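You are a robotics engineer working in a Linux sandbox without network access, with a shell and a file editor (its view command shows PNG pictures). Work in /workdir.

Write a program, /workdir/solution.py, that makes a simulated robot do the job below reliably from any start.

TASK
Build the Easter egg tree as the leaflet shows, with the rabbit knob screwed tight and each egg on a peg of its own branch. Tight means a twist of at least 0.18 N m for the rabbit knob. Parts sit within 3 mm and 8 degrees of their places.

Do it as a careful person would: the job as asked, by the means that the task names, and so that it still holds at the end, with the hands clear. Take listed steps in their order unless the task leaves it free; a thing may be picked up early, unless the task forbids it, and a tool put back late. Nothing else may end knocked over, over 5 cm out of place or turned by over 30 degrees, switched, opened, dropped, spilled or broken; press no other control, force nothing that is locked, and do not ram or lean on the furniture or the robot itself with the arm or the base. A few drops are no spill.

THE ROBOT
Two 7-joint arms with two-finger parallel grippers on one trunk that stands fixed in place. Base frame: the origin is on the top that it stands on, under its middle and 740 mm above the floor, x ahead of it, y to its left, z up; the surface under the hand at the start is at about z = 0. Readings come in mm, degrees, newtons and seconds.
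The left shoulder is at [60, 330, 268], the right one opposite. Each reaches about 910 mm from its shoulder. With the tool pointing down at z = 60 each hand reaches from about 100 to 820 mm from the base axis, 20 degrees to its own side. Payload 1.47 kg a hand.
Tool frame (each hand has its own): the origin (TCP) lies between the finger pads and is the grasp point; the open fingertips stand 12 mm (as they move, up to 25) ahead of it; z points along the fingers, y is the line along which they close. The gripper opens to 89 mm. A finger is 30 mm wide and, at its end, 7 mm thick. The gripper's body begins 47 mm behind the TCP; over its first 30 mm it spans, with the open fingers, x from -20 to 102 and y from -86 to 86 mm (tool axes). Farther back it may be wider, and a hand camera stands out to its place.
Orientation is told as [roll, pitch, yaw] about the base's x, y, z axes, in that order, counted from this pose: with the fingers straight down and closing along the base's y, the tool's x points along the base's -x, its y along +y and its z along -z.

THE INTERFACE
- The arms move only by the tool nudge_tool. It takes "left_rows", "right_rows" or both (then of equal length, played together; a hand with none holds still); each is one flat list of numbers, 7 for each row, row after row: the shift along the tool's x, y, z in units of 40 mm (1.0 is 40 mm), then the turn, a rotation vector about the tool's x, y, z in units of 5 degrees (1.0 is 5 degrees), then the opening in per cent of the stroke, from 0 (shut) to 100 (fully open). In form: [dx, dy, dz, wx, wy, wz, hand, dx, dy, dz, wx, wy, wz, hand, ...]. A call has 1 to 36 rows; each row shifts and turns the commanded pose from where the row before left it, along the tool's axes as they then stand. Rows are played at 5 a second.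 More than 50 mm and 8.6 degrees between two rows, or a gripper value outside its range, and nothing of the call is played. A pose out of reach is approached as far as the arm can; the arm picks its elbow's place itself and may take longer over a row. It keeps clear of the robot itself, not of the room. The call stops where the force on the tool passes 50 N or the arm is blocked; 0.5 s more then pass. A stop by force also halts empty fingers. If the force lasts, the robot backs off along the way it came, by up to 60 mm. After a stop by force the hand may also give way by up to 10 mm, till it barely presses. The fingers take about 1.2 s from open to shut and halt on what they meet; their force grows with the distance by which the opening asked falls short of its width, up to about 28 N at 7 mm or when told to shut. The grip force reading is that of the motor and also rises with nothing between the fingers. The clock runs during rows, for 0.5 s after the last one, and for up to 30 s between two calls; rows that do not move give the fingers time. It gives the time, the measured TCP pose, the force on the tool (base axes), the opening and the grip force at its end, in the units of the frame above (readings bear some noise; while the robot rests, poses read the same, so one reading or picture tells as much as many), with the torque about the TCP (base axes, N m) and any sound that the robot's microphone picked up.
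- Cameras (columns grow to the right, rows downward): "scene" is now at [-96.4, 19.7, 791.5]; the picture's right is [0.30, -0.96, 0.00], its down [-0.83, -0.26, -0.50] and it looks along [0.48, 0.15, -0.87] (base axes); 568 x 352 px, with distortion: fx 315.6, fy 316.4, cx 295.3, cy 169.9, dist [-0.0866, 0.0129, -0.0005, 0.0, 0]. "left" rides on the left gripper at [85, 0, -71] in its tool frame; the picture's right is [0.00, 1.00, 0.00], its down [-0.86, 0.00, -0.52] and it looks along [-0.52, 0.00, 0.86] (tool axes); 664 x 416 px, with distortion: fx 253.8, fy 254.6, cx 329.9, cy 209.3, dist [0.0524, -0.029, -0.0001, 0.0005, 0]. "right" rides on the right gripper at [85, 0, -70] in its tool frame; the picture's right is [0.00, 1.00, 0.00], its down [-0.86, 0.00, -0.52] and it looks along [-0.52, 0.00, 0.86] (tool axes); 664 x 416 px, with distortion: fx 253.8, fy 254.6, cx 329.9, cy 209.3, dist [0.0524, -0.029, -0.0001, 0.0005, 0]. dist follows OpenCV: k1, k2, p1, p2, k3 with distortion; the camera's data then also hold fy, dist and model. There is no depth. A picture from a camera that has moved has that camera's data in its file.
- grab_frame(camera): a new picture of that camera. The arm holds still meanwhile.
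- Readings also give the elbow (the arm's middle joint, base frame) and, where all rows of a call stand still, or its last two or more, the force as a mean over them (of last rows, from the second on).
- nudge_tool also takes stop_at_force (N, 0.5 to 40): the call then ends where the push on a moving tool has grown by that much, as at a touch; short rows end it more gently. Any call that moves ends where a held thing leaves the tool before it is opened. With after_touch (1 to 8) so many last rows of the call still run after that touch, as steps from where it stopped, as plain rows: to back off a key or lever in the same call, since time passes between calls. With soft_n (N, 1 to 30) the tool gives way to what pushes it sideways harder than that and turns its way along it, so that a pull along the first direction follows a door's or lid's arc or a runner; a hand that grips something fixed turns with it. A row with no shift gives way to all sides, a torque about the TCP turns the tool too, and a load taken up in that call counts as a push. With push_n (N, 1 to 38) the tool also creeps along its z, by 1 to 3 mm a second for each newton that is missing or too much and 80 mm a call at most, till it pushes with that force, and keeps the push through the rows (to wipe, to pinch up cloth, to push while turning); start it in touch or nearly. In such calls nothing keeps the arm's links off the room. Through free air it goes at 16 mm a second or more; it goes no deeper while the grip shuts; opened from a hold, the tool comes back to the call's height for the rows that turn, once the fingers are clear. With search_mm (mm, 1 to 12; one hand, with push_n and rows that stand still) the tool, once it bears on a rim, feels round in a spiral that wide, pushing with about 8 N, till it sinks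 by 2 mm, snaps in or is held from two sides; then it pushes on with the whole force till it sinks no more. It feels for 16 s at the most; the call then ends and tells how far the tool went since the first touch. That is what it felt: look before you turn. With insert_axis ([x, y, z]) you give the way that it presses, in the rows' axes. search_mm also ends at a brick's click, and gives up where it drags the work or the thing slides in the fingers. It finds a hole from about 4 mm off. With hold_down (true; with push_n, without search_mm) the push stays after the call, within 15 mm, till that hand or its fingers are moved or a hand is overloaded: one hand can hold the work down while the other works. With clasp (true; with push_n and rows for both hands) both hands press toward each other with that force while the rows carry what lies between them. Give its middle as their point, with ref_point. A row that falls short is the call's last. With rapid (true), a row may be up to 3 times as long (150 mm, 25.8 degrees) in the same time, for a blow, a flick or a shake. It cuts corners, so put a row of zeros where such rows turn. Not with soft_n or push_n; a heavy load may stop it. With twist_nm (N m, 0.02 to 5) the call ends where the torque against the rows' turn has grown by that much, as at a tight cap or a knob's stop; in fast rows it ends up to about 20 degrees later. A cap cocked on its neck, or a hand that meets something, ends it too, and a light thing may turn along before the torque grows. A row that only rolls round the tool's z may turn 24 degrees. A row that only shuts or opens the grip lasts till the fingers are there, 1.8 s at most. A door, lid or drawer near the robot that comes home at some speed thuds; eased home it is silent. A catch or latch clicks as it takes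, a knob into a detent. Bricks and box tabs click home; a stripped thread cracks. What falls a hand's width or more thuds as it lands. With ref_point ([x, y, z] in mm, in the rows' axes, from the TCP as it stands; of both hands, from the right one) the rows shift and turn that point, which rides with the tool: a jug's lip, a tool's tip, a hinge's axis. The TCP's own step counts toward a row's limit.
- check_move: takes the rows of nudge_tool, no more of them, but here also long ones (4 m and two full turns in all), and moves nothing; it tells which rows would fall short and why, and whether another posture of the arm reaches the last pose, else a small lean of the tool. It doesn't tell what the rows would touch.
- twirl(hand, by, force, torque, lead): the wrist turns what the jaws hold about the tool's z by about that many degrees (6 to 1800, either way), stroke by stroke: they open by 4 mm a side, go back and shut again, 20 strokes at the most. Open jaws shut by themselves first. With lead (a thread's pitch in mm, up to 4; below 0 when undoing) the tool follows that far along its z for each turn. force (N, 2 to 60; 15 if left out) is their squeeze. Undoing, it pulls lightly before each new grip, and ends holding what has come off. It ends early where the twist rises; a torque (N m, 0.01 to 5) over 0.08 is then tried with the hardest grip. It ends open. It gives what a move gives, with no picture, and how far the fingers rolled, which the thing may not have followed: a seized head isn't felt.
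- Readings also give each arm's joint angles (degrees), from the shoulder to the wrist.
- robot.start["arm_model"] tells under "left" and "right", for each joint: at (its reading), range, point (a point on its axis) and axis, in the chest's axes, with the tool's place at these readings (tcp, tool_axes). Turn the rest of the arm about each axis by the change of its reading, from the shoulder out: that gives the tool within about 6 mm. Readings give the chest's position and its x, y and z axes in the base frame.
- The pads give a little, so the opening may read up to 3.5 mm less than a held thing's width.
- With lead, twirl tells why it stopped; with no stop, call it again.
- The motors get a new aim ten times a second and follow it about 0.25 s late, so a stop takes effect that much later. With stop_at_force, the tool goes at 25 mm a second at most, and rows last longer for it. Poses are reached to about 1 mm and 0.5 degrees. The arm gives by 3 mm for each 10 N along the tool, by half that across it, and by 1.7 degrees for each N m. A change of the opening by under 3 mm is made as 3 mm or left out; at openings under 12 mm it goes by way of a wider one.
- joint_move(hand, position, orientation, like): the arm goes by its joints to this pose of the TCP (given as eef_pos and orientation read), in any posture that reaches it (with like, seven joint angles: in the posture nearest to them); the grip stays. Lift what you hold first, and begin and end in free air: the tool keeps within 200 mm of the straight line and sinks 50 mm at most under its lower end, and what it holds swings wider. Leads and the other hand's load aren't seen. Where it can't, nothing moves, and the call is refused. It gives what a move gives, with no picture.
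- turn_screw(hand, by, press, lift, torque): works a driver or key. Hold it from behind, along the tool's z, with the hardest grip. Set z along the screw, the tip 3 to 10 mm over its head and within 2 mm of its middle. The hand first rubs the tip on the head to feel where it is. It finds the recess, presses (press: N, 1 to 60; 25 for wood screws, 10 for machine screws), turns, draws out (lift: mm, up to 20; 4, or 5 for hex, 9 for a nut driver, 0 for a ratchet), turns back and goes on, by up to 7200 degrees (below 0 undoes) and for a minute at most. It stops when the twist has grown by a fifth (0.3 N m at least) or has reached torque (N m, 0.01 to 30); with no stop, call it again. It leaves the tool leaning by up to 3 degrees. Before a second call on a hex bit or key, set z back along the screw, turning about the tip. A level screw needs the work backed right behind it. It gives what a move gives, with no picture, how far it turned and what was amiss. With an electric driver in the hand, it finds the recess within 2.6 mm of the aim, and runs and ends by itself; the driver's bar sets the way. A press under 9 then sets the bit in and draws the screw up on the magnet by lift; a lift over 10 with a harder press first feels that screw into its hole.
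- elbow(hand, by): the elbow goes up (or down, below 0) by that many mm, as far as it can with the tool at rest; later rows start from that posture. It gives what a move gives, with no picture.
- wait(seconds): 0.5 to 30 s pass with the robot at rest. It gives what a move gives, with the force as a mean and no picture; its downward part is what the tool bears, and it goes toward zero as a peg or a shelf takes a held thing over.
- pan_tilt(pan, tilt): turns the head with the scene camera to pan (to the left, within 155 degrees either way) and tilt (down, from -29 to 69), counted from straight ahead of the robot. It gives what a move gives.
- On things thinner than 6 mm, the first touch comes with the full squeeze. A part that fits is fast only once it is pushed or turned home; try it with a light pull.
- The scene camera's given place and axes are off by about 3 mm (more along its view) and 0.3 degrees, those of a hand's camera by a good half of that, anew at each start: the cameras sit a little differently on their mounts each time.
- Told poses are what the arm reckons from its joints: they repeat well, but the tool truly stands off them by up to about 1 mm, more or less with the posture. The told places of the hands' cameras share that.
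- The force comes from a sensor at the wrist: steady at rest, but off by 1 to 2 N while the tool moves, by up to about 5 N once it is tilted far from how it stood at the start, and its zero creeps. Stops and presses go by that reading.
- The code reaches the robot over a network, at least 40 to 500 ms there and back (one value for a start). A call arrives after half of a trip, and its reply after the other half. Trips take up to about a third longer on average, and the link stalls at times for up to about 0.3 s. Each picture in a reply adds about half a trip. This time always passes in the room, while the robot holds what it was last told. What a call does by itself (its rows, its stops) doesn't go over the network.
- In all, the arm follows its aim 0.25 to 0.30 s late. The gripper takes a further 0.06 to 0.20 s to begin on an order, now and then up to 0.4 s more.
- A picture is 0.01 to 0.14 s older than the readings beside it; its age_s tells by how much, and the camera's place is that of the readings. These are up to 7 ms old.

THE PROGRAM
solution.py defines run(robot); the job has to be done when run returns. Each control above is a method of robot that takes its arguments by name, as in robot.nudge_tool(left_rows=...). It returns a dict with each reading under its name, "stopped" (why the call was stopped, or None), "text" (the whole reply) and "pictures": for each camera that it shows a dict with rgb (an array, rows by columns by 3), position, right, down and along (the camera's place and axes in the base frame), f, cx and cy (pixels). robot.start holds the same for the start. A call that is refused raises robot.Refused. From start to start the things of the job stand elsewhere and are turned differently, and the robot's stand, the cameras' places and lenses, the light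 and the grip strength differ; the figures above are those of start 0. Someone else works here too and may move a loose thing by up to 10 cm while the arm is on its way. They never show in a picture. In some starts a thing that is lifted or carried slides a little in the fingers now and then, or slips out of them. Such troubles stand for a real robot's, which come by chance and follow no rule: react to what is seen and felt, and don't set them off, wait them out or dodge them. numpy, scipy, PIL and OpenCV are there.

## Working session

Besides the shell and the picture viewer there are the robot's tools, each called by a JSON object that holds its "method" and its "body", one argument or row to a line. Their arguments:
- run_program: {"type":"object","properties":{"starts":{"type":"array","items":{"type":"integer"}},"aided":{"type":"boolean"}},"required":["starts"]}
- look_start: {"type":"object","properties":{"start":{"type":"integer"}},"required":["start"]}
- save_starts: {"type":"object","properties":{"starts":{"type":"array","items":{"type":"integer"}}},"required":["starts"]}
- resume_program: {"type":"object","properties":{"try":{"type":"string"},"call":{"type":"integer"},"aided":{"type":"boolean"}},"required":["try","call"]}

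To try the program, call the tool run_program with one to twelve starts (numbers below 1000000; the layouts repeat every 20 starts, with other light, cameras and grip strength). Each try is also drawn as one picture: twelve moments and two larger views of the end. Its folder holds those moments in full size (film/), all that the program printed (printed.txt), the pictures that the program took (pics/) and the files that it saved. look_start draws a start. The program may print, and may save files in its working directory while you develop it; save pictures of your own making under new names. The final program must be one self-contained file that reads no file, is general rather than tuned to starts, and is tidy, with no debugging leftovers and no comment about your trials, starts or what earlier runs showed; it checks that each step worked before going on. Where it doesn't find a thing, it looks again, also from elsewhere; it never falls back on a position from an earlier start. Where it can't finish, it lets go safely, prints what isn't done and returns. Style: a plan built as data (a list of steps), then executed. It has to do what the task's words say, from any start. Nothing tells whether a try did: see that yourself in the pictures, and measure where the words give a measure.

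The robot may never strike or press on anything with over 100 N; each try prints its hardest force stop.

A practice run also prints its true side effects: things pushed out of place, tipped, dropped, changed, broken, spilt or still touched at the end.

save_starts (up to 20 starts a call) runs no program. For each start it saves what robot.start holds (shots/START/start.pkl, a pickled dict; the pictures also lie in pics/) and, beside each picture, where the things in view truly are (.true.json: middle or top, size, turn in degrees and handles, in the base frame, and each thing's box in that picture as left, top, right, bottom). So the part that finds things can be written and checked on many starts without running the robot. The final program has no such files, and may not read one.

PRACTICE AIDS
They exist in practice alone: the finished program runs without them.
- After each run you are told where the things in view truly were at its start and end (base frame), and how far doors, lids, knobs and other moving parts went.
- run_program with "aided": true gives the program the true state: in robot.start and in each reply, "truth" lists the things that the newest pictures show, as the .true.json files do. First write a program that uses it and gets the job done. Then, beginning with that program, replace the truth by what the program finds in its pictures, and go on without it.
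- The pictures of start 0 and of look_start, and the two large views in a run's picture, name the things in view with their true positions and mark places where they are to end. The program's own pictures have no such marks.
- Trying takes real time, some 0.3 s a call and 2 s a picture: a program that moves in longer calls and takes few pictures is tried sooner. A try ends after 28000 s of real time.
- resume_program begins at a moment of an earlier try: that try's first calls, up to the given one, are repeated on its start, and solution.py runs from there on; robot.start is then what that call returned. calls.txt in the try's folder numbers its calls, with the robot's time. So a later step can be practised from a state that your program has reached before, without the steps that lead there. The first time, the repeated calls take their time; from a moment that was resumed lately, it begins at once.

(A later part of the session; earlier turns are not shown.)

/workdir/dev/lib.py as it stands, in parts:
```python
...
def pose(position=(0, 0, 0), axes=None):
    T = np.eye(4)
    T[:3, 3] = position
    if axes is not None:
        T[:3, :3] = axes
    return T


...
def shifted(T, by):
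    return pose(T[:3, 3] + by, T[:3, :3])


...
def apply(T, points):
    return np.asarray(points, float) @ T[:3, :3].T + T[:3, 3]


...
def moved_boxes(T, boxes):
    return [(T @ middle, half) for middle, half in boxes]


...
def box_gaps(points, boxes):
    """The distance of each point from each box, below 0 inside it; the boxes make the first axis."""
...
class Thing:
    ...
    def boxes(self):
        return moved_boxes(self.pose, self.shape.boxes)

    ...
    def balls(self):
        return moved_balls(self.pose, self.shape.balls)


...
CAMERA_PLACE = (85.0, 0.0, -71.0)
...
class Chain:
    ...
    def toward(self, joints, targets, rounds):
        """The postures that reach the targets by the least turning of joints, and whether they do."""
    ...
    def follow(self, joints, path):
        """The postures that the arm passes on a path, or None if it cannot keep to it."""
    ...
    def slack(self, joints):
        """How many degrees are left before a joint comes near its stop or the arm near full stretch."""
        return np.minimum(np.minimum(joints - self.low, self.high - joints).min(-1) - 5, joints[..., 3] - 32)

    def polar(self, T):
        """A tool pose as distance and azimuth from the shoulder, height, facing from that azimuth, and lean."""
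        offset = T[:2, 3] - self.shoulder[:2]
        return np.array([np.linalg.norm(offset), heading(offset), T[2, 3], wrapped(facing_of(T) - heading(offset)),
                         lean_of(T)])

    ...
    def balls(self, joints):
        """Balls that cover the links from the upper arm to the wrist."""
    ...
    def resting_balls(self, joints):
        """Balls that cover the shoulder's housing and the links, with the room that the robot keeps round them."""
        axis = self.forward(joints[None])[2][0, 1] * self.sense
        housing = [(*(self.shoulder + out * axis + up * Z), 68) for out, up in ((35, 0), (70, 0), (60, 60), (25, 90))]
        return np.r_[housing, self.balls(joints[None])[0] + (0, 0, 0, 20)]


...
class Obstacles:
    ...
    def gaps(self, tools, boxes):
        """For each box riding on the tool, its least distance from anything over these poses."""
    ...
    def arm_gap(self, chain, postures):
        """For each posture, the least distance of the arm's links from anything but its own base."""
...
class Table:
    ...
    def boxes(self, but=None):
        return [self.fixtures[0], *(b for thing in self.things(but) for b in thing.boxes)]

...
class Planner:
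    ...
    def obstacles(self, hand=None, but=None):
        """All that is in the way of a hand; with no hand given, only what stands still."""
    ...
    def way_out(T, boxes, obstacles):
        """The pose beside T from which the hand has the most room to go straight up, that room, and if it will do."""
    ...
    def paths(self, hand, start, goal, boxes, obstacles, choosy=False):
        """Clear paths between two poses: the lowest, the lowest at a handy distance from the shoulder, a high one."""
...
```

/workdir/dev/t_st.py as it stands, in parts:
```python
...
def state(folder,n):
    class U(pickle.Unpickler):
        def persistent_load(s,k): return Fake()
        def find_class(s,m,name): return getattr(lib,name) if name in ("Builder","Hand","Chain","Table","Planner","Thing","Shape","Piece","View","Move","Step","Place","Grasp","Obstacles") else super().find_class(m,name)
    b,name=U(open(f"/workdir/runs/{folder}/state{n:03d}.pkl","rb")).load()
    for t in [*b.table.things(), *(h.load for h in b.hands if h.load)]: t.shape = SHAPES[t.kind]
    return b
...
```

```bash
cd /workdir/runs; sed -n 554,640p 038_start143/log.txt | cut -c1-330 | grep -v "^\* "; cat /workdir/dev/p5_arm.py
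```

```text
 PICK #253 t=730 blue egg [414. 125.  22.] right c=3.0 off=3 lean=10 roll=-22>92 J3=-0 aside=60 to [184. 106. 138.]
  #254 t=735 nudge l n=12  p=[282.7, -6.6, 360.6] o=[-0.3, 0.2, 91.9] F=[0.0, 0.5, -0.2] M=[-0.08, 0.02, -0.01] w=53.7 q=[61, -14, -4, 110, -1, 84, -30] 
      lag [0.  1.  0.6] [-0.19 -0.31 -0.  ]
  #255 t=738 joint l n=0  p=[274.7, 702.6, 390.2] o=[0.1, 0.0, -120.1] F=[0.0, 0.6, 0.0] M=[-0.08, 0.02, -0.01] w=53.7 q=[-59, -8, -1, 99, 0, 89, 0] 
  #256 t=741 joint r n=0  p=[392.0, 96.4, 360.4] o=[-0.1, 0.2, -150.0] F=[-0.4, 0.0, 0.5] M=[0.01, -0.06, -0.02] w=53.2 q=[50, 13, 3, 79, -1, 88, 22] 
  #257 t=744 nudge r n=13  p=[416.1, 124.9, 109.1] o=[0.0, -10.3, -149.9] F=[-0.3, 0.5, 0.5] M=[-0.05, -0.07, 0.0] w=53.2 q=[50, 35, 1, 86, 3, 68, 19] 
      lag [-0.16 -1.7  -0.58] [-0.15  0.26  0.1 ]
  #258 t=746 nudge r n=2  p=[416.1, 124.9, 109.1] o=[0.0, -10.3, -149.9] F=[-0.4, 0.4, 0.5] M=[-0.06, -0.07, -0.01] w=88.8 q=[50, 35, 1, 86, 3, 68, 19] 
      lag [-0.16 -1.7  -0.58] [-0.15  0.26  0.1 ]
  #259 picture right
   seen blue egg 413.7 125.2; yellow egg 492.8 -56.3; purple egg 413.4 37.4
  #260 t=748 nudge r n=4  p=[415.7, 125.5, 89.0] o=[0.0, -10.3, -149.9] F=[-0.6, 0.3, 0.6] M=[-0.04, -0.09, 0.01] w=52.9 q=[50, 37, 1, 87, 3, 66, 19] 
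      lag [-0.38 -1.11 -0.68] [-0.15  0.26  0.1 ]
  #261 t=751 nudge r n=12 {'stop_at_force': 5} p=[415.8, 126.9, 35.5] o=[0.3, -9.9, -150.0] F=[-0.5, 0.3, 0.7] M=[-0.05, -0.09, 0.0] w=52.9 q=[50, 41, 1, 89, 3, 59, 19] 
      lag [-0.67 -0.82 -0.31] [-0.36  0.03  0.15]
  #262 t=753 nudge r n=2  p=[416.0, 126.2, 35.8] o=[0.3, -9.9, -150.0] F=[-0.4, 0.3, 0.9] M=[-0.06, -0.1, -0.01] w=37.5 q=[50, 41, 1, 89, 3, 59, 19] 
      lag [-0.47 -1.52 -0.01] [-0.36  0.03  0.15]
  #263 t=755 nudge r n=5  p=[416.0, 126.6, 109.9] o=[0.3, -9.9, -150.0] F=[-0.5, 0.4, 0.3] M=[-0.05, -0.08, -0.01] w=37.5 q=[50, 35, 2, 86, 2, 68, 20] 
      lag [-0.47 -1.12  0.22] [-0.36  0.03  0.15]
  #264 t=761 nudge r n=36  p=[228.2, 142.6, 289.6] o=[-0.3, -10.1, -42.2] F=[0.0, 0.4, 0.8] M=[-0.02, 0.02, -0.02] w=37.5 q=[54, 9, 22, 96, -12, 81, -59] right hand out of reach, approached as far as the arm can: row 31 (row 31: the arm would meet the other arm; short by 5.0 mm and 3.0 degrees)
  #265 t=762 nudge r n=8  p=[228.6, 141.7, 274.7] o=[-0.3, -10.1, -42.3] F=[-0.3, 0.1, 1.0] M=[0.02, 0.0, -0.02] w=37.5 q=[54, 9, 22, 98, -12, 78, -59] right hand out of reach, approached as far as the arm can: row 1 (row 1: the arm would meet the other arm; short by 7.0 mm and 0.0 degrees)
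      lag [ 44.1   36.01 103.89] [ -0.31   0.05 -28.1 ]
Setback in step 'put on blue egg': the right hand did not arrive: out of reach
 STATE 265 recover
  #266 picture right
   seen blue egg 115.3 -184.1; yellow egg 370.6 -272.8; purple egg 120.8 -100.7
  #267 t=764 nudge r n=28  p=[228.7, 142.5, 288.5] o=[-0.3, -10.0, -42.3] F=[-0.2, 0.2, 1.0] M=[0.0, -0.01, -0.02] w=37.5 q=[54, 9, 22, 96, -12, 81, -59] right hand out of reach, approached as far as the arm can: row 2 (row 2: the arm would meet the other arm; short by 8.0 mm and 0.0 degrees)
      lag [-150.47  225.13  192.7 ] [-0.4   0.46 32.6 ]
Setback in step 'put on blue egg': the right hand did not arrive: out of reach
 STATE 267 recover
  #268 picture right
   seen blue egg 115.3 -184.1; yellow egg 370.6 -272.8; purple egg 120.8 -100.7
  #269 t=766 nudge r n=28  p=[228.6, 142.4, 289.4] o=[-0.3, -10.0, -42.3] F=[-0.2, 0.2, 0.8] M=[0.01, 0.0, -0.02] w=37.5 q=[54, 9, 22, 96, -12, 81, -59] right hand out of reach, approached as far as the arm can: row 2 (row 2: the arm would meet the other arm; short by 15.0 mm and 0.0 degrees)
      lag [-150.57  225.03  193.6 ] [-0.4   0.46 32.6 ]
Setback in step 'put on blue egg': the right hand did not arrive: out of reach
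 STATE 269 recover
  #270 picture right
   seen blue egg 115.3 -184.1; yellow egg 370.6 -272.8; purple egg 120.8 -100.7
  #271 t=768 nudge r n=28  p=[228.6, 142.3, 289.3] o=[-0.3, -10.0, -42.3] F=[-0.2, 0.2, 0.8] M=[0.02, -0.01, -0.01] w=37.5 q=[54, 9, 22, 96, -12, 81, -59] right hand out of reach, approached as far as the arm can: row 2 (row 2: the arm would meet the other arm; short by 15.0 mm and 0.0 degrees)
      lag [-150.57  224.93  193.5 ] [-0.4   0.46 32.6 ]
Setback in step 'put on blue egg': the right hand did not arrive: out of reach
 STATE 271 recover
  #272 picture right
   seen blue egg 115.3 -184.1; yellow egg 370.6 -272.8; purple egg 120.8 -100.7
  #273 t=770 nudge r n=28  p=[228.6, 142.3, 289.3] o=[-0.3, -10.0, -42.3] F=[-0.2, 0.2, 0.8] M=[0.01, 0.0, -0.01] w=37.5 q=[54, 9, 22, 96, -12, 81, -59] right hand out of reach, approached as far as the arm can: row 2 (row 2: the arm would meet the other arm; short by 15.0 mm and 0.0 degrees)
      lag [-150.57  224.93  193.5 ] [-0.4   0.46 32.6 ]
Setback in step 'put on blue egg': the right hand did not arrive: out of reach
 STATE 273 recover
  #274 picture right
   seen blue egg 115.3 -184.1; yellow egg 370.6 -272.8; purple egg 120.8 -100.7
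  #275 t=772 nudge r n=28  p=[228.6, 142.3, 289.3] o=[-0.3, -10.0, -42.3] F=[-0.1, 0.2, 0.7] M=[0.0, 0.01, -0.01] w=37.5 q=[54, 9, 22, 96, -12, 81, -59] right hand out of reach, approached as far as the arm can: row 2 (row 2: the arm would meet the other arm; short by 15.0 mm and 0.0 degrees)
      lag [-150.57  224.93  193.5 ] [-0.4   0.46 32.6 ]
Setback in step 'put on blue egg': the right hand did not arrive: out of reach
 STATE 275 recover
  #276 picture right
   seen blue egg 115.3 -184.1; yellow egg 370.6 -272.8; purple egg 120.8 -100.7
  #277 t=774 nudge r n=28  p=[228.6, 142.3, 289.3] o=[-0.3, -10.0, -42.3] F=[-0.2, 0.2, 0.7] M=[0.01, 0.0, -0.01] w=37.5 q=[54, 9, 22, 96, -12, 81, -59] right hand out of reach, approached as far as the arm can: row 2 (row 2: the arm would meet the other arm; short by 15.0 mm and 0.0 degrees)
      lag [-150.57  224.93  193.5 ] [-0.4   0.46 32.6 ]
Setback in step 'put on blue egg': the right hand did not arrive: out of reach
 STATE 277 recover
  #278 picture right
   seen blue egg 115.3 -184.1; yellow egg 370.6 -272.8; purple egg 120.8 -100.7
  #279 t=776 nudge r n=28  p=[228.6, 142.3, 289.3] o=[-0.3, -10.0, -42.3] F=[-0.2, 0.2, 0.7] M=[0.0, 0.0, -0.01] w=37.5 q=[54, 9, 22, 96, -12, 81, -59] right hand out of reach, approached as far as the arm can: row 2 (row 2: the arm would meet the other arm; short by 15.0 mm and 0.0 degrees)
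      lag [-150.57  224.93  193.5 ] [-0.4   0.46 32.6 ]
Setback in step 'put on blue egg': the right hand did not arrive: out of reach
 STATE 279 recover
  #280 picture right
   seen blue egg 115.3 -184.1; yellow egg 370.6 -272.8; purple egg 120.8 -100.7
  #281 t=778 nudge r n=28  p=[228.6, 142.3, 289.3] o=[-0.3, -10.0, -42.3] F=[-0.2, 0.2, 0.7] M=[0.01, -0.02, -0.02] w=37.5 q=[54, 9, 22, 96, -12, 81, -59] right hand out of reach, approached as far as the arm can: row 2 (row 2: the arm would meet the other arm; short by 15.0 mm and 0.0 degrees)
      lag [-150.57  224.93  193.5 ] [-0.4   0.46 32.6 ]
Setback in step 'put on blue egg': the right hand did not arrive: out of reach
  #282 t=780 nudge r n=28  p=[228.6, 142.3, 289.3] o=[-0.3, -10.0, -42.3] F=[-0.1, 0.1, 0.7] M=[0.01, 0.01, -0.02] w=37.5 q=[54, 9, 22, 96, -12, 81, -59] right hand out of reach, approached as far as the arm can: row 2 (row 2: the arm would meet the other arm; short by 15.0 mm and 0.0 degrees)
      lag [-150.57  224.93  193.5 ] [-0.4   0.46 32.6 ]
While standing back: the right hand did not arrive: out of reach
  #283 t=788 nudge r n=36 {'stop_at_force': 3} p=[228.5, 142.0, 272.9] o=[0.1, -9.7, -42.3] F=[-0.2, 0.0, 1.0] M=[0.03, 0.0, -0.01] w=37.5 q=[54, 9, 22, 99, -12, 78, -59] 
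  #284 t=795 nudge r n=36 {'stop_at_force': 3} p=[228.5, 142.0, 272.9] o=[0.1, -9.7, -42.3] F=[-0.1, 0.0, 1.0] M=[0.02, 0.0, -0.01] w=37.5 q=[54, 9, 22, 99, -12, 78, -59] 
# ---------------------------------------------------------------- the arms' geometry

def tool_pose(position, facing, lean=0.0):
    """The tool with its camera toward the heading `facing`; a lean above 0 tips the hand toward the camera."""
    return pose(position, turn((0, 0, facing)) @ turn((0, lean, 0)) * (1, -1, -1))


def facing_of(T):
    return heading(T[:3, 1]) + 90


def lean_of(T):
    return math.degrees(math.atan2(-T[2, 0], -T[2, 2]))


class Chain:
    """The joints of one arm. The methods take many postures at once, as rows of angles."""

    def __init__(self, model, chest):
        self.points = apply(chest, model["point"])
        self.axes = unit(np.array(model["axis"]) @ chest[:3, :3].T)
        self.rest = np.array(model["at"])
        self.rest_tool = chest @ pose(model["tcp"], nearest_rotation(model["tool_axes"]).T)
        self.low, self.high = np.array(model["range"]).T
        self.shoulder, self.sense = self.points[0], np.sign(self.axes[0, 2])
        self.twists = np.zeros((7, 4, 4))
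        self.twists[:, :3, :3] = np.cross(np.eye(3), self.axes[:, None])
        self.twists[:, :3, 3] = np.cross(self.points, self.axes)

    def forward(self, joints):
        """The tool's pose, and a point on each joint's axis with its direction."""
        a = np.radians(joints - self.rest).T[..., None, None]
        twists = self.twists[:, None]
        steps = np.eye(4) + np.sin(a) * twists + (1 - np.cos(a)) * (twists @ twists)
        links = np.stack(list(itertools.accumulate(steps, np.matmul)), 1)
        points = (links[..., :3, :3] @ self.points[..., None])[..., 0] + links[..., :3, 3]
        return links[:, -1] @ self.rest_tool, points, (links[..., :3, :3] @ self.axes[..., None])[..., 0]

    def toward(self, joints, targets, rounds):
        """The postures that reach the targets by the least turning of joints, and whether they do."""
        for _ in range(rounds):
            tool, points, axes = self.forward(joints)
            jacobian = np.concatenate([np.cross(axes, tool[:, None, :3, 3] - points) / 1000, axes], -1)
            swing = Rotation.from_matrix(targets[:, :3, :3] @ tool[:, :3, :3].swapaxes(1, 2)).as_rotvec()
            miss = np.c_[(targets[:, :3, 3] - tool[:, :3, 3]) / 1000, swing]
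            pull = np.linalg.solve(jacobian.swapaxes(1, 2) @ jacobian + 1e-5 * np.eye(6), miss[..., None])
            step = np.degrees(jacobian @ pull)[..., 0]
            joints = joints + step * np.minimum(1, 25 / (np.abs(step).max(1, keepdims=True) + 1e-9))
        return joints, np.abs(step).max(1) < 1.5

    def plain(self, targets, swivel=0.0):
        """The postures at the targets with the elbow up, or swung aside by `swivel`."""
        seeds = []
        for T in targets:
            azimuth = self.polar(shifted(T, -200 * T[:3, 2]))[1]
            roll = wrapped(facing_of(T) - azimuth)
            seeds.append([self.sense * azimuth - swivel, 0, swivel, 120, 0, 60, -self.sense * roll])
        return self.toward(np.array(seeds), np.array(targets), 14)

    def follow(self, joints, path):
        """The postures that the arm passes on a path, or None if it cannot keep to it."""
        postures = [np.asarray(joints, float)]
        for T in path:
            joints, reached = self.toward(postures[-1][None], T[None], 2)
            if not reached[0] or self.slack(joints)[0] < 0 or np.abs(joints[0] - postures[-1]).max() > 22:
                return None
            postures.append(joints[0])
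        return np.array(postures)

    def slack(self, joints):
        """How many degrees are left before a joint comes near its stop or the arm near full stretch."""
        return np.minimum(np.minimum(joints - self.low, self.high - joints).min(-1) - 5, joints[..., 3] - 32)

    def polar(self, T):
        """A tool pose as distance and azimuth from the shoulder, height, facing from that azimuth, and lean."""
        offset = T[:2, 3] - self.shoulder[:2]
        return np.array([np.linalg.norm(offset), heading(offset), T[2, 3], wrapped(facing_of(T) - heading(offset)),
                         lean_of(T)])

    def from_polar(self, distance, azimuth, height, roll, lean):
        position = apply(spun(azimuth, (*self.shoulder[:2], 0)), (distance, 0, height))
        return tool_pose(position, azimuth + roll, lean)

    def path(self, waypoints, stride=36.0):
        """Poses through the waypoints, a stride apart at most, that swing round the shoulder."""
        poses = []
        for a, b in itertools.pairwise(waypoints):
            start, end = self.polar(a), self.polar(b)
            change = end - start
            if abs(change[3]) > 330:
                change[3] = wrapped(change[3])
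            length = math.hypot(change[0], change[2], math.radians(change[1]) * max(start[0], end[0]))
            count = math.ceil(max(length, 4.6 * math.hypot(change[1] + change[3], change[4])) / stride)
            poses += [self.from_polar(*(start + change * k / count)) for k in range(1, count)] + [b]
        return poses

    def balls(self, joints):
        """Balls that cover the links from the upper arm to the wrist."""
        _, points, _ = self.forward(joints)
        spans = [(0, 2, 0.5, 72), (0, 2, 0.8, 72), (2, 3, 0.5, 92), (3, 4, 0.25, 72), (3, 4, 0.5, 64), (3, 4, 0.75, 60),
                 (4, 5, 0, 62)]
        balls = [np.c_[points[:, a] + share * (points[:, b] - points[:, a]), np.full(len(points), radius)]
                 for a, b, share, radius in spans]
        tool = self.forward(joints)[0]
        balls += [np.c_[tool[:, :3, 3] - back * tool[:, :3, 2], np.full(len(points), 46)] for back in (190, 245)]
        return np.stack(balls, 1)

    def column_balls(self):
        """Balls that cover the arm's foot and column, with the room that the robot keeps round them."""
        return np.array([(*self.shoulder[:2], z, 67) for z in np.linspace(10, self.shoulder[2], 9)])

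    def resting_balls(self, joints):
        """Balls that cover the shoulder's housing and the links, with the room that the robot keeps round them."""
        axis = self.forward(joints[None])[2][0, 1] * self.sense
        housing = [(*(self.shoulder + out * axis + up * Z), 68) for out, up in ((35, 0), (70, 0), (60, 60), (25, 90))]
        return np.r_[housing, self.balls(joints[None])[0] + (0, 0, 0, 20)]


def hand_boxes(opening):
    return [*finger_boxes(opening), *BODY_BOXES, *CAMERA_BOXES]


class Obstacles:
    """What a hand has to keep clear of: balls, large boxes and the table."""

    def __init__(self, balls, boxes):
        self.balls, self.boxes = np.concatenate([np.zeros((0, 4)), *balls]), boxes

    def gaps(self, tools, boxes):
        """For each box riding on the tool, its least distance from anything over these poses."""
        tools, points = np.array(tools), corners(boxes)
        local = (self.balls[:, :3] - tools[:, None, :3, 3]) @ tools[:, :3, :3]
        radii = np.broadcast_to(self.balls[:, 3], local.shape[:2])
        outside = np.maximum(points.min((0, 1)) - local, local - points.max((0, 1))).max(-1)
        near = outside - radii < 30
        gaps = (box_gaps(local[near], boxes) - radii[near]).min(1, initial=30)
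        points = points[:, None] @ tools[:, :3, :3].swapaxes(1, 2) + tools[:, None, :3, 3]
        return np.minimum(gaps, np.minimum(box_gaps(points, self.boxes).min(0), points[..., 2] + 1).min((1, 2)))

    def arm_gap(self, chain, postures):
        """For each posture, the least distance of the arm's links from anything but its own base."""
        links = chain.balls(postures)
        others = self.balls[np.linalg.norm(self.balls[:, :2] - chain.shoulder[:2], axis=1) > 60]
        apart = cdist(links[..., :3].reshape(-1, 3), others[:, :3]) - others[:, 3]
        gaps = np.minimum(apart.min(1).reshape(links.shape[:2]), box_gaps(links[..., :3], self.boxes).min(0))
        return (np.minimum(gaps, links[..., 2]) - links[..., 3]).min(1)
```

```bash
cd /workdir/runs; sed -n 626,652p 038_start98/log.txt | cut -c1-300; tail -12 038_start98/log.txt | cut -c1-300; cat /workdir/dev/t_st.py /workdir/dev/t_why.py
```

```text
 PICK #287 t=812 blue egg [ 217. -370.   22.] left c=3.4 off=-3 lean=-12 roll=-58>-105 J3=-0 aside=135 to [ 503. -122.  138.]
  #288 t=816 nudge l n=13  p=[308.6, -124.1, 361.9] o=[0.1, 0.1, 15.4] F=[-0.4, -0.1, 0.0] M=[0.03, -0.06, 0.0] w=52.8 q=[59, 9, 2, 84, 0, 87, -103] 
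      lag [-0.7 -0.5  1.9] [0.07 0.12 0.2 ]
  #289 t=820 joint l n=0  p=[274.5, 702.2, 389.7] o=[0.2, -0.1, -120.1] F=[-0.2, -0.4, 0.2] M=[0.07, -0.04, 0.0] w=52.8 q=[-57, -8, -2, 99, 0, 89, 0] 
  #290 t=822 joint r n=0  p=[-244.2, -633.5, 389.7] o=[-0.2, 0.2, 44.9] F=[0.1, 0.6, -0.2] M=[-0.06, -0.02, 0.02] w=53.2 q=[-130, -8, -5, 100, -1, 89, 0] 
  #291 t=826 joint l n=0  p=[316.7, -144.2, 360.1] o=[-0.2, -0.1, 60.6] F=[-0.5, -0.4, -0.1] M=[0.06, -0.08, 0.01] w=52.8 q=[59, 13, 3, 79, -1, 88, -57] 
  #292 t=831 nudge l n=21  p=[217.4, -368.2, 110.0] o=[0.2, 12.4, 44.9] F=[-0.2, -0.2, -0.2] M=[0.03, -0.03, 0.0] w=52.8 q=[69, 54, 10, 58, 4, 62, -62] 
      lag [-2.28 -0.98  0.48] [-0.14  0.42 -0.14]
  #293 t=833 nudge l n=2  p=[217.5, -368.2, 109.9] o=[0.2, 12.4, 44.9] F=[-0.3, -0.2, -0.2] M=[0.04, -0.05, 0.0] w=88.7 q=[69, 54, 10, 58, 4, 62, -62] 
      lag [-2.18 -0.98  0.38] [-0.14  0.42 -0.14]
  #294 picture left
   seen blue egg 217.5 -370.7; yellow egg 278.1 -280.4; purple egg 261.5 -545.3; purple egg 178.8 -197.1
  #295 t=835 nudge l n=4  p=[217.6, -368.9, 89.2] o=[0.2, 12.4, 44.9] F=[-0.3, -0.4, 0.1] M=[0.06, -0.05, 0.0] w=52.8 q=[69, 56, 10, 59, 3, 60, -63] 
      lag [-2.28 -0.6  -0.32] [-0.14  0.42 -0.14]
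  #296 t=838 nudge l n=12 {'stop_at_force': 5} p=[220.3, -368.3, 35.7] o=[0.0, 11.6, 44.8] F=[-0.2, -0.1, 0.1] M=[0.03, -0.05, 0.0] w=52.8 q=[69, 60, 9, 60, 2, 55, -63] 
      lag [-1.85 -0.59  0.  ] [ 0.14  0.14 -0.34]
  #297 t=840 nudge l n=2  p=[220.3, -368.2, 35.5] o=[0.0, 11.6, 44.8] F=[-0.4, -0.1, 0.4] M=[0.03, -0.07, 0.01] w=37.2 q=[69, 60, 9, 60, 2, 55, -63] 
      lag [-1.85 -0.49 -0.2 ] [ 0.14  0.14 -0.34]
  #298 t=841 nudge l n=5  p=[220.1, -368.5, 109.8] o=[0.0, 11.6, 44.8] F=[-0.2, -0.3, 0.2] M=[0.07, -0.04, 0.0] w=37.2 q=[69, 55, 10, 57, 2, 63, -62] 
      lag [-2.05 -0.79  0.28] [ 0.14  0.14 -0.34]
Setback in step 'put on blue egg': there is no clear way for the left hand
 STATE 298 recover
  #299 picture left
   seen yellow egg 278.1 -280.4; purple egg 261.1 -545.2; purple egg 178.8 -197.1
Setback in step 'put on blue egg': there is no place to set the blue egg down
 STATE 299 recover
  #300 picture left
      lag [ -0.5  29.5 -71.3] [-0.   0.  -0.1]
  #318 t=880 nudge l n=8  p=[378.4, -286.2, 268.6] o=[-0.1, 11.8, 45.2] F=[-0.2, -0.2, 0.0] M=[0.03, -0.04, 0.0] w=53.6 q=[56, 59, 12, 23, 0, 96, -73] left hand out of reach, approached as far as the arm can: row 1 (row 1: the arm is stretched; short by 21.0 mm and 0.0 degrees)
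* #318 left hand out of reach, approached as far as the arm can: row 1 (row 1: the arm is stretched; short by 21.0 mm and 0.0 degrees)
      lag [ -0.1   79.6  -88.07] [-0.07 -0.07  0.12]
  #319 t=882 nudge l n=6  p=[377.6, -285.2, 271.3] o=[-0.1, 11.8, 45.2] F=[-0.4, 0.1, 0.3] M=[0.0, -0.07, 0.01] w=53.6 q=[56, 59, 12, 21, 0, 97, -72] left hand out of reach, approached as far as the arm can: row 3 (row 3: the arm is stretched; short by 17.0 mm and 0.0 degrees)
* #319 left hand out of reach, approached as far as the arm can: row 3 (row 3: the arm is stretched; short by 17.0 mm and 0.0 degrees)
      lag [ -0.8   1.  -58.7] [0. 0. 0.]
  #320 t=884 nudge l n=8  p=[377.4, -204.9, 358.6] o=[-0.1, 11.7, 45.6] F=[-0.1, -0.2, 0.1] M=[0.05, -0.02, -0.01] w=53.6 q=[46, 33, 15, 52, 3, 92, -75] 
      lag [-0.2   0.3   1.93] [ 0.07 -0.07  0.4 ]
  #321 t=888 joint l n=0  p=[275.8, 702.4, 390.0] o=[0.1, -0.2, -120.2] F=[0.0, 0.0, 0.6] M=[0.01, 0.0, 0.0] w=53.6 q=[-59, -8, -1, 99, 0, 89, 0] 
  #322 t=891 joint r n=0  p=[274.4, -702.8, 389.6] o=[0.0, 0.0, 119.9] F=[-0.1, 0.7, -0.6] M=[-0.08, -0.06, 0.02] w=53.2 q=[-62, -8, 2, 99, 0, 89, 0] 
Not done: put on blue egg; put on yellow egg; put on yellow egg; put on purple egg; put on purple egg; inspect
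import pickle, sys, time
from lib import *
import lib
class Fake:
    class Refused(Exception): pass
def state(folder,n):
    class U(pickle.Unpickler):
        def persistent_load(s,k): return Fake()
        def find_class(s,m,name): return getattr(lib,name) if name in ("Builder","Hand","Chain","Table","Planner","Thing","Shape","Piece","View","Move","Step","Place","Grasp","Obstacles") else super().find_class(m,name)
    b,name=U(open(f"/workdir/runs/{folder}/state{n:03d}.pkl","rb")).load()
    for t in [*b.table.things(), *(h.load for h in b.hands if h.load)]: t.shape = SHAPES[t.kind]
    return b
np.set_printoptions(suppress=True,precision=1,linewidth=200)
import t_plan
from t_plan import *
np.set_printoptions(suppress=True,precision=0,linewidth=200)
i=int(sys.argv[1]);word=sys.argv[2]
_b=Planner.best_move;_r=Planner.route;_a=Planner.approaches;_p=Planner.paths
def paths(self,hand,start,goal,boxes,ob,least=-np.inf):
    n=0
    for p in _p(self,hand,start,goal,boxes,ob,least): n+=1;yield p
    if not n: print('   nopath',hand.side[0],hand.chain.polar(start),hand.chain.polar(goal),[round(float(self.way_out(T,boxes,ob)[1])) for T in (start,goal)])
def route(hand,joints,paths,ob):
    why=[]
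    for path in paths:
        ps=hand.chain.follow(joints,path)
        if ps is not None and ob.arm_gap(hand.chain,ps).min()>0: return path,ps[-1]
        why.append('F' if ps is None else 'A%.0f'%ob.arm_gap(hand.chain,ps).min())
    if why: print('   noroute',hand.side[0],hand.chain.polar(path[0]),hand.chain.polar(path[-1]),*why)
def appr(self,thing,poses,hold,rise=None):
    r=_a(self,thing,poses,hold,rise)
    if len(poses): print(' A','place' if rise else 'pick',apply(poses[0],(0,0,0)),round(lean_of(hold)),round(hold[0,3]),{h.side[0]:[(round(float(a.cost),1),round(a.roll)) for a in v[:4]] for h,v in r.items()})
    return r
def bm(self,thing,*a):
    on=word in thing.kind
    Planner.route,Planner.approaches,Planner.paths=(staticmethod(route),appr,paths) if on else (staticmethod(_r),_a,_p)
    t=time.time();r=_b(self,thing,*a)
    if on: print('BEST',r and desc(r),round(time.time()-t,1))
    Planner.route,Planner.approaches,Planner.paths=staticmethod(_r),_a,_p
    return r
Planner.best_move=bm
run(i,False)
```

View /workdir/runs/038_start143/film.png

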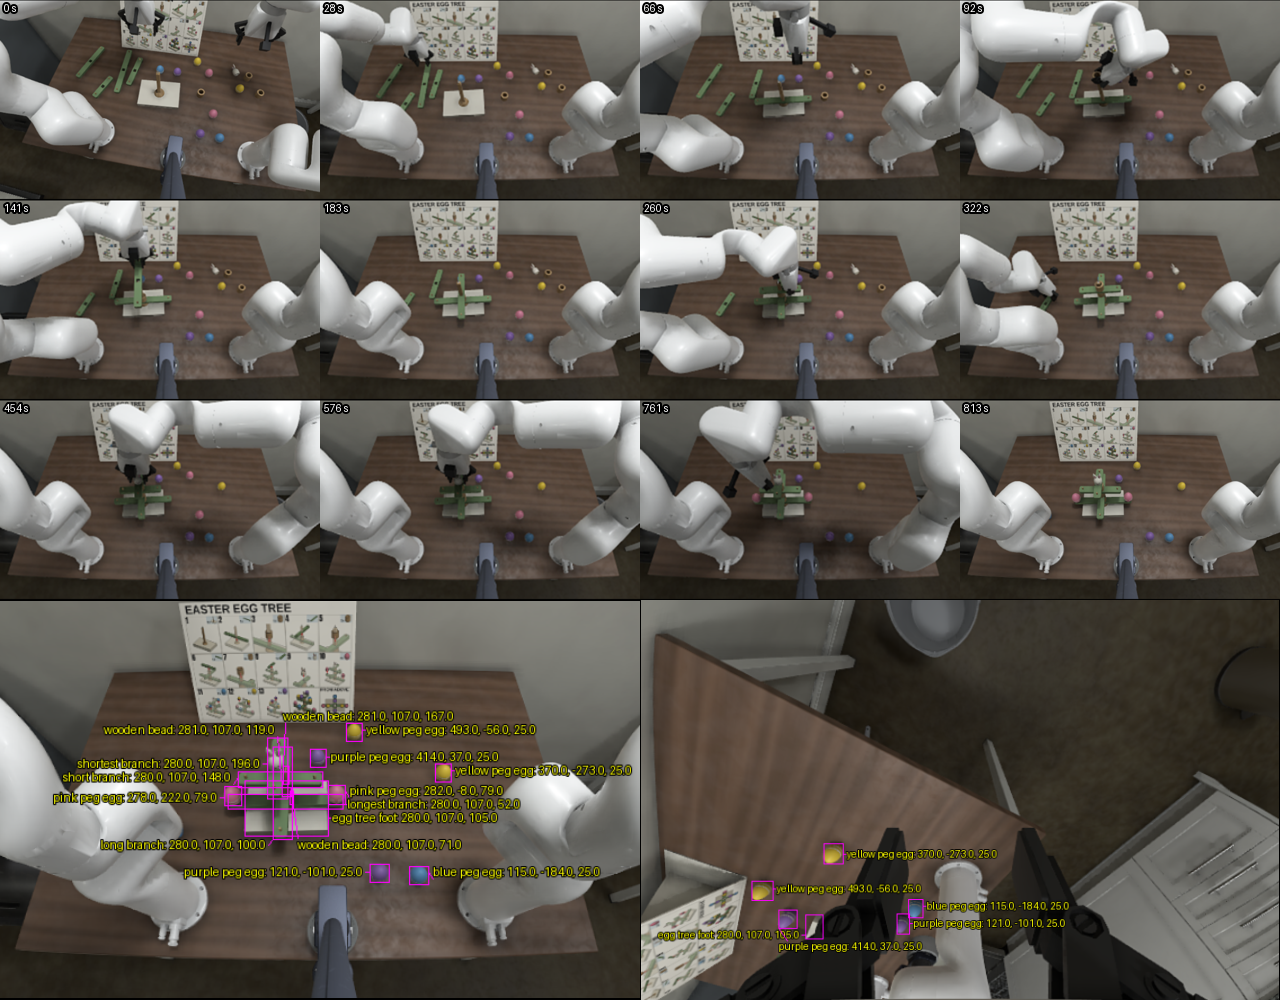

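View /workdir/runs/038_start96/film.png

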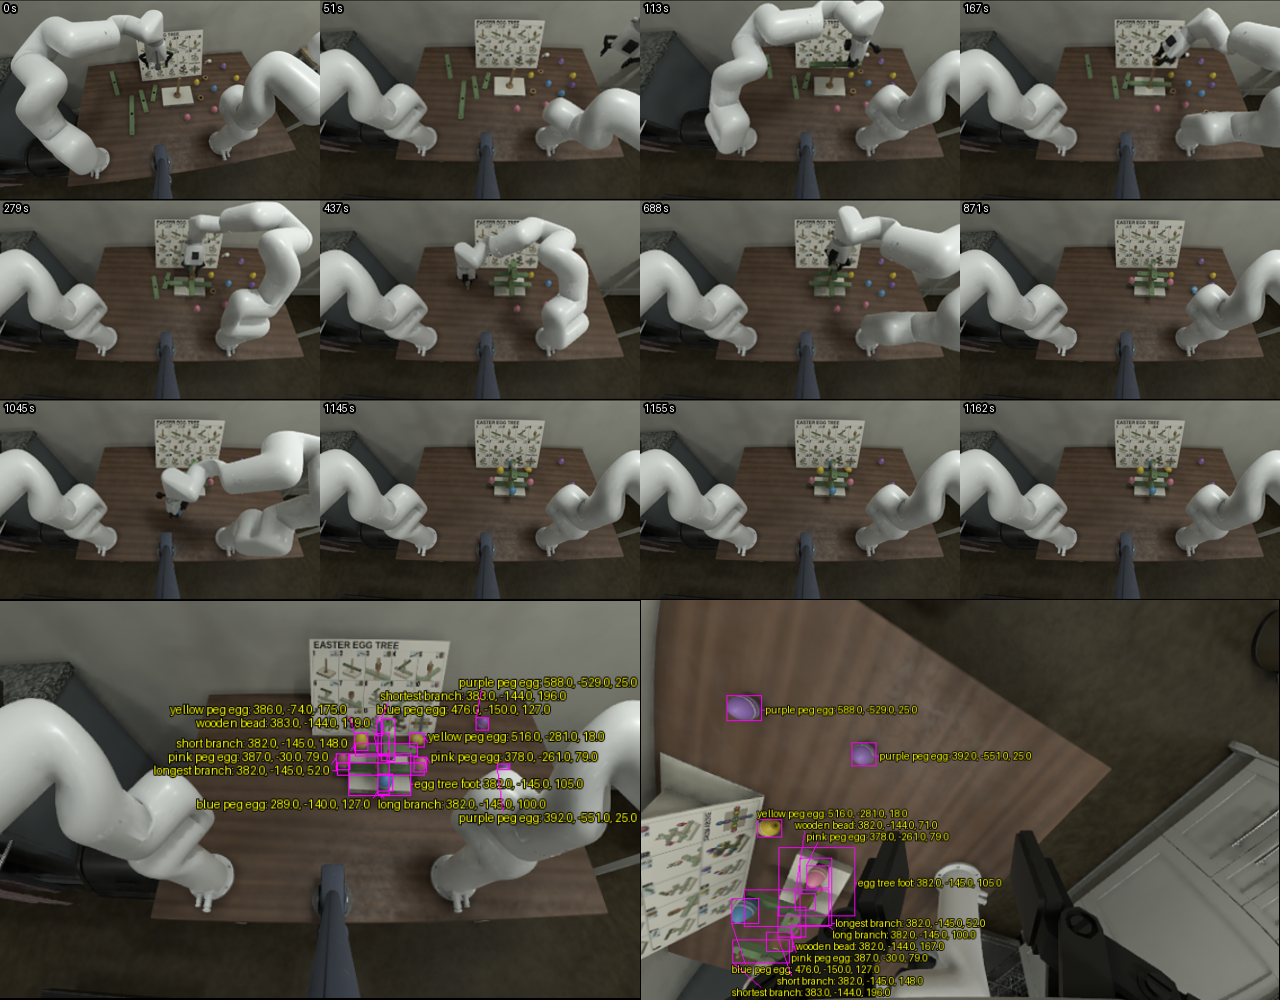

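```bash
cd /workdir/dev; timeout 300 python3 - <<'E'
from t_st import *
b=state('038_start96',415)
print('leaflet',b.table.leaflet)
for t in b.table.loose: print(t.kind,t.middle,t.pose[:3,2],t.distance)
b=state('038_start143',265);h=b.hands[1];o=b.hands[0]
print(h.tool[:3,3],h.chain.polar(h.tool),o.joints, b.table.leaflet)
ar=b.planner.obstacles(h)
print('gaps',ar.gaps([h.tool],h.boxes()),ar.arm_gap(h.chain,h.joints[None]))
rb=o.chain.resting_balls(o.joints);print(rb)
print(box_gaps(rb[:,:3],moved_boxes(h.tool,h.boxes())).min(0)-rb[:,3])
print(apply(h.tool,CAMERA_PLACE)); print(h.chain.balls(h.joints[None])[0])
b=state('038_start98',298);h=b.hands[0];m=b.move
print(h.joints,h.chain.polar(h.aim),b.planner.aside,m.posture)
ar=b.planner.obstacles(h);goal=shifted(m.place,m.rise*Z)
print([b.planner.way_out(T,h.boxes(),ar)[1:] for T in (h.aim,goal)])
for p in b.planner.paths(h,h.aim,goal,h.boxes(),ar):
    ps=h.chain.follow(h.joints,p);print(len(p),max(T[2,3] for T in p),None if ps is None else ar.arm_gap(h.chain,ps).min())
    js=h.joints[None]
    if ps is None:
        for T in p:
            js,r=h.chain.toward(js,T[None],2)
            if h.chain.slack(js)[0]<0 or not r[0]: print('  fails',h.chain.polar(T),js,r);break
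E
```

```text
leaflet [ 540. -140.    0.]
purple egg [ 587.9 -529.3   22. ] [0. 0. 1.] 167.77539322555668
yellow egg [ 512.7 -277.3   19. ] [-0.2 -1.   0. ] 1314.001224973892
purple egg [ 391.5 -550.    22. ] [0. 0. 1.] 242.35061512745557
[228.6 141.7 274.7] [500.9  70.3 274.7  67.3  10.1] [-58.6  -8.2  -1.3  99.2   0.   89.1   0. ] [540. 155.   0.]
gaps [30.  30.  30.  30.  30.  30.  30.  30.  30.  30.  30.  30.   4.5 29.4 30.  30. ] [52.3]
[[ 90.  311.8 268.   68. ]
 [119.8 293.5 268.   68. ]
 [111.3 298.7 328.   68. ]
 [ 81.4 317.  358.   68. ]
 [ 49.2 312.2 413.   92. ]
 [ 42.7 301.5 500.   92. ]
 [ 51.4 316.9 561.8 112. ]
 [107.4 413.7 583.4  92. ]
 [150.5 488.1 601.3  84. ]
 [193.6 562.5 619.1  80. ]
 [236.7 636.9 637.   82. ]
 [274.9 702.5 580.1  66. ]
 [274.8 702.6 635.1  66. ]]
[ 49.8  25.6   3.8  36.5  50.7  88.   95.8 157.1 221.3 294.  367.3 429.9 446.7]
[157.7 206.7 329.7]
[[  73.6 -311.5  412.7   72. ]
 [  81.7 -300.4  499.5   72. ]
 [  93.2 -267.8  553.6   92. ]
 [ 120.1 -157.5  543.6   72. ]
 [ 141.   -72.4  537.3   64. ]
 [ 161.9   12.6  531.1   60. ]
 [ 182.8   97.6  524.8   62. ]
 [ 204.8  165.   461.7   46. ]
 [ 197.8  171.6  515.9   46. ]]
[ 68.8  54.7  10.1  56.9   2.1  63.1 -61.7] [716.4 -76.9 109.5 -57.9 -11.6] 135 [ 61.7  13.4  -0.   78.5   0.   88.1 -57.9]
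[(np.float64(5.6621246337890625), np.True_), (np.float64(13.50162124633789), np.True_)]
26 199.00000000000003 None
  fails [723.8 -74.6 199.  -60.3 -11.6] [[ 68.2  59.7   9.8  33.    1.8  82.2 -62.2]] [False]
```

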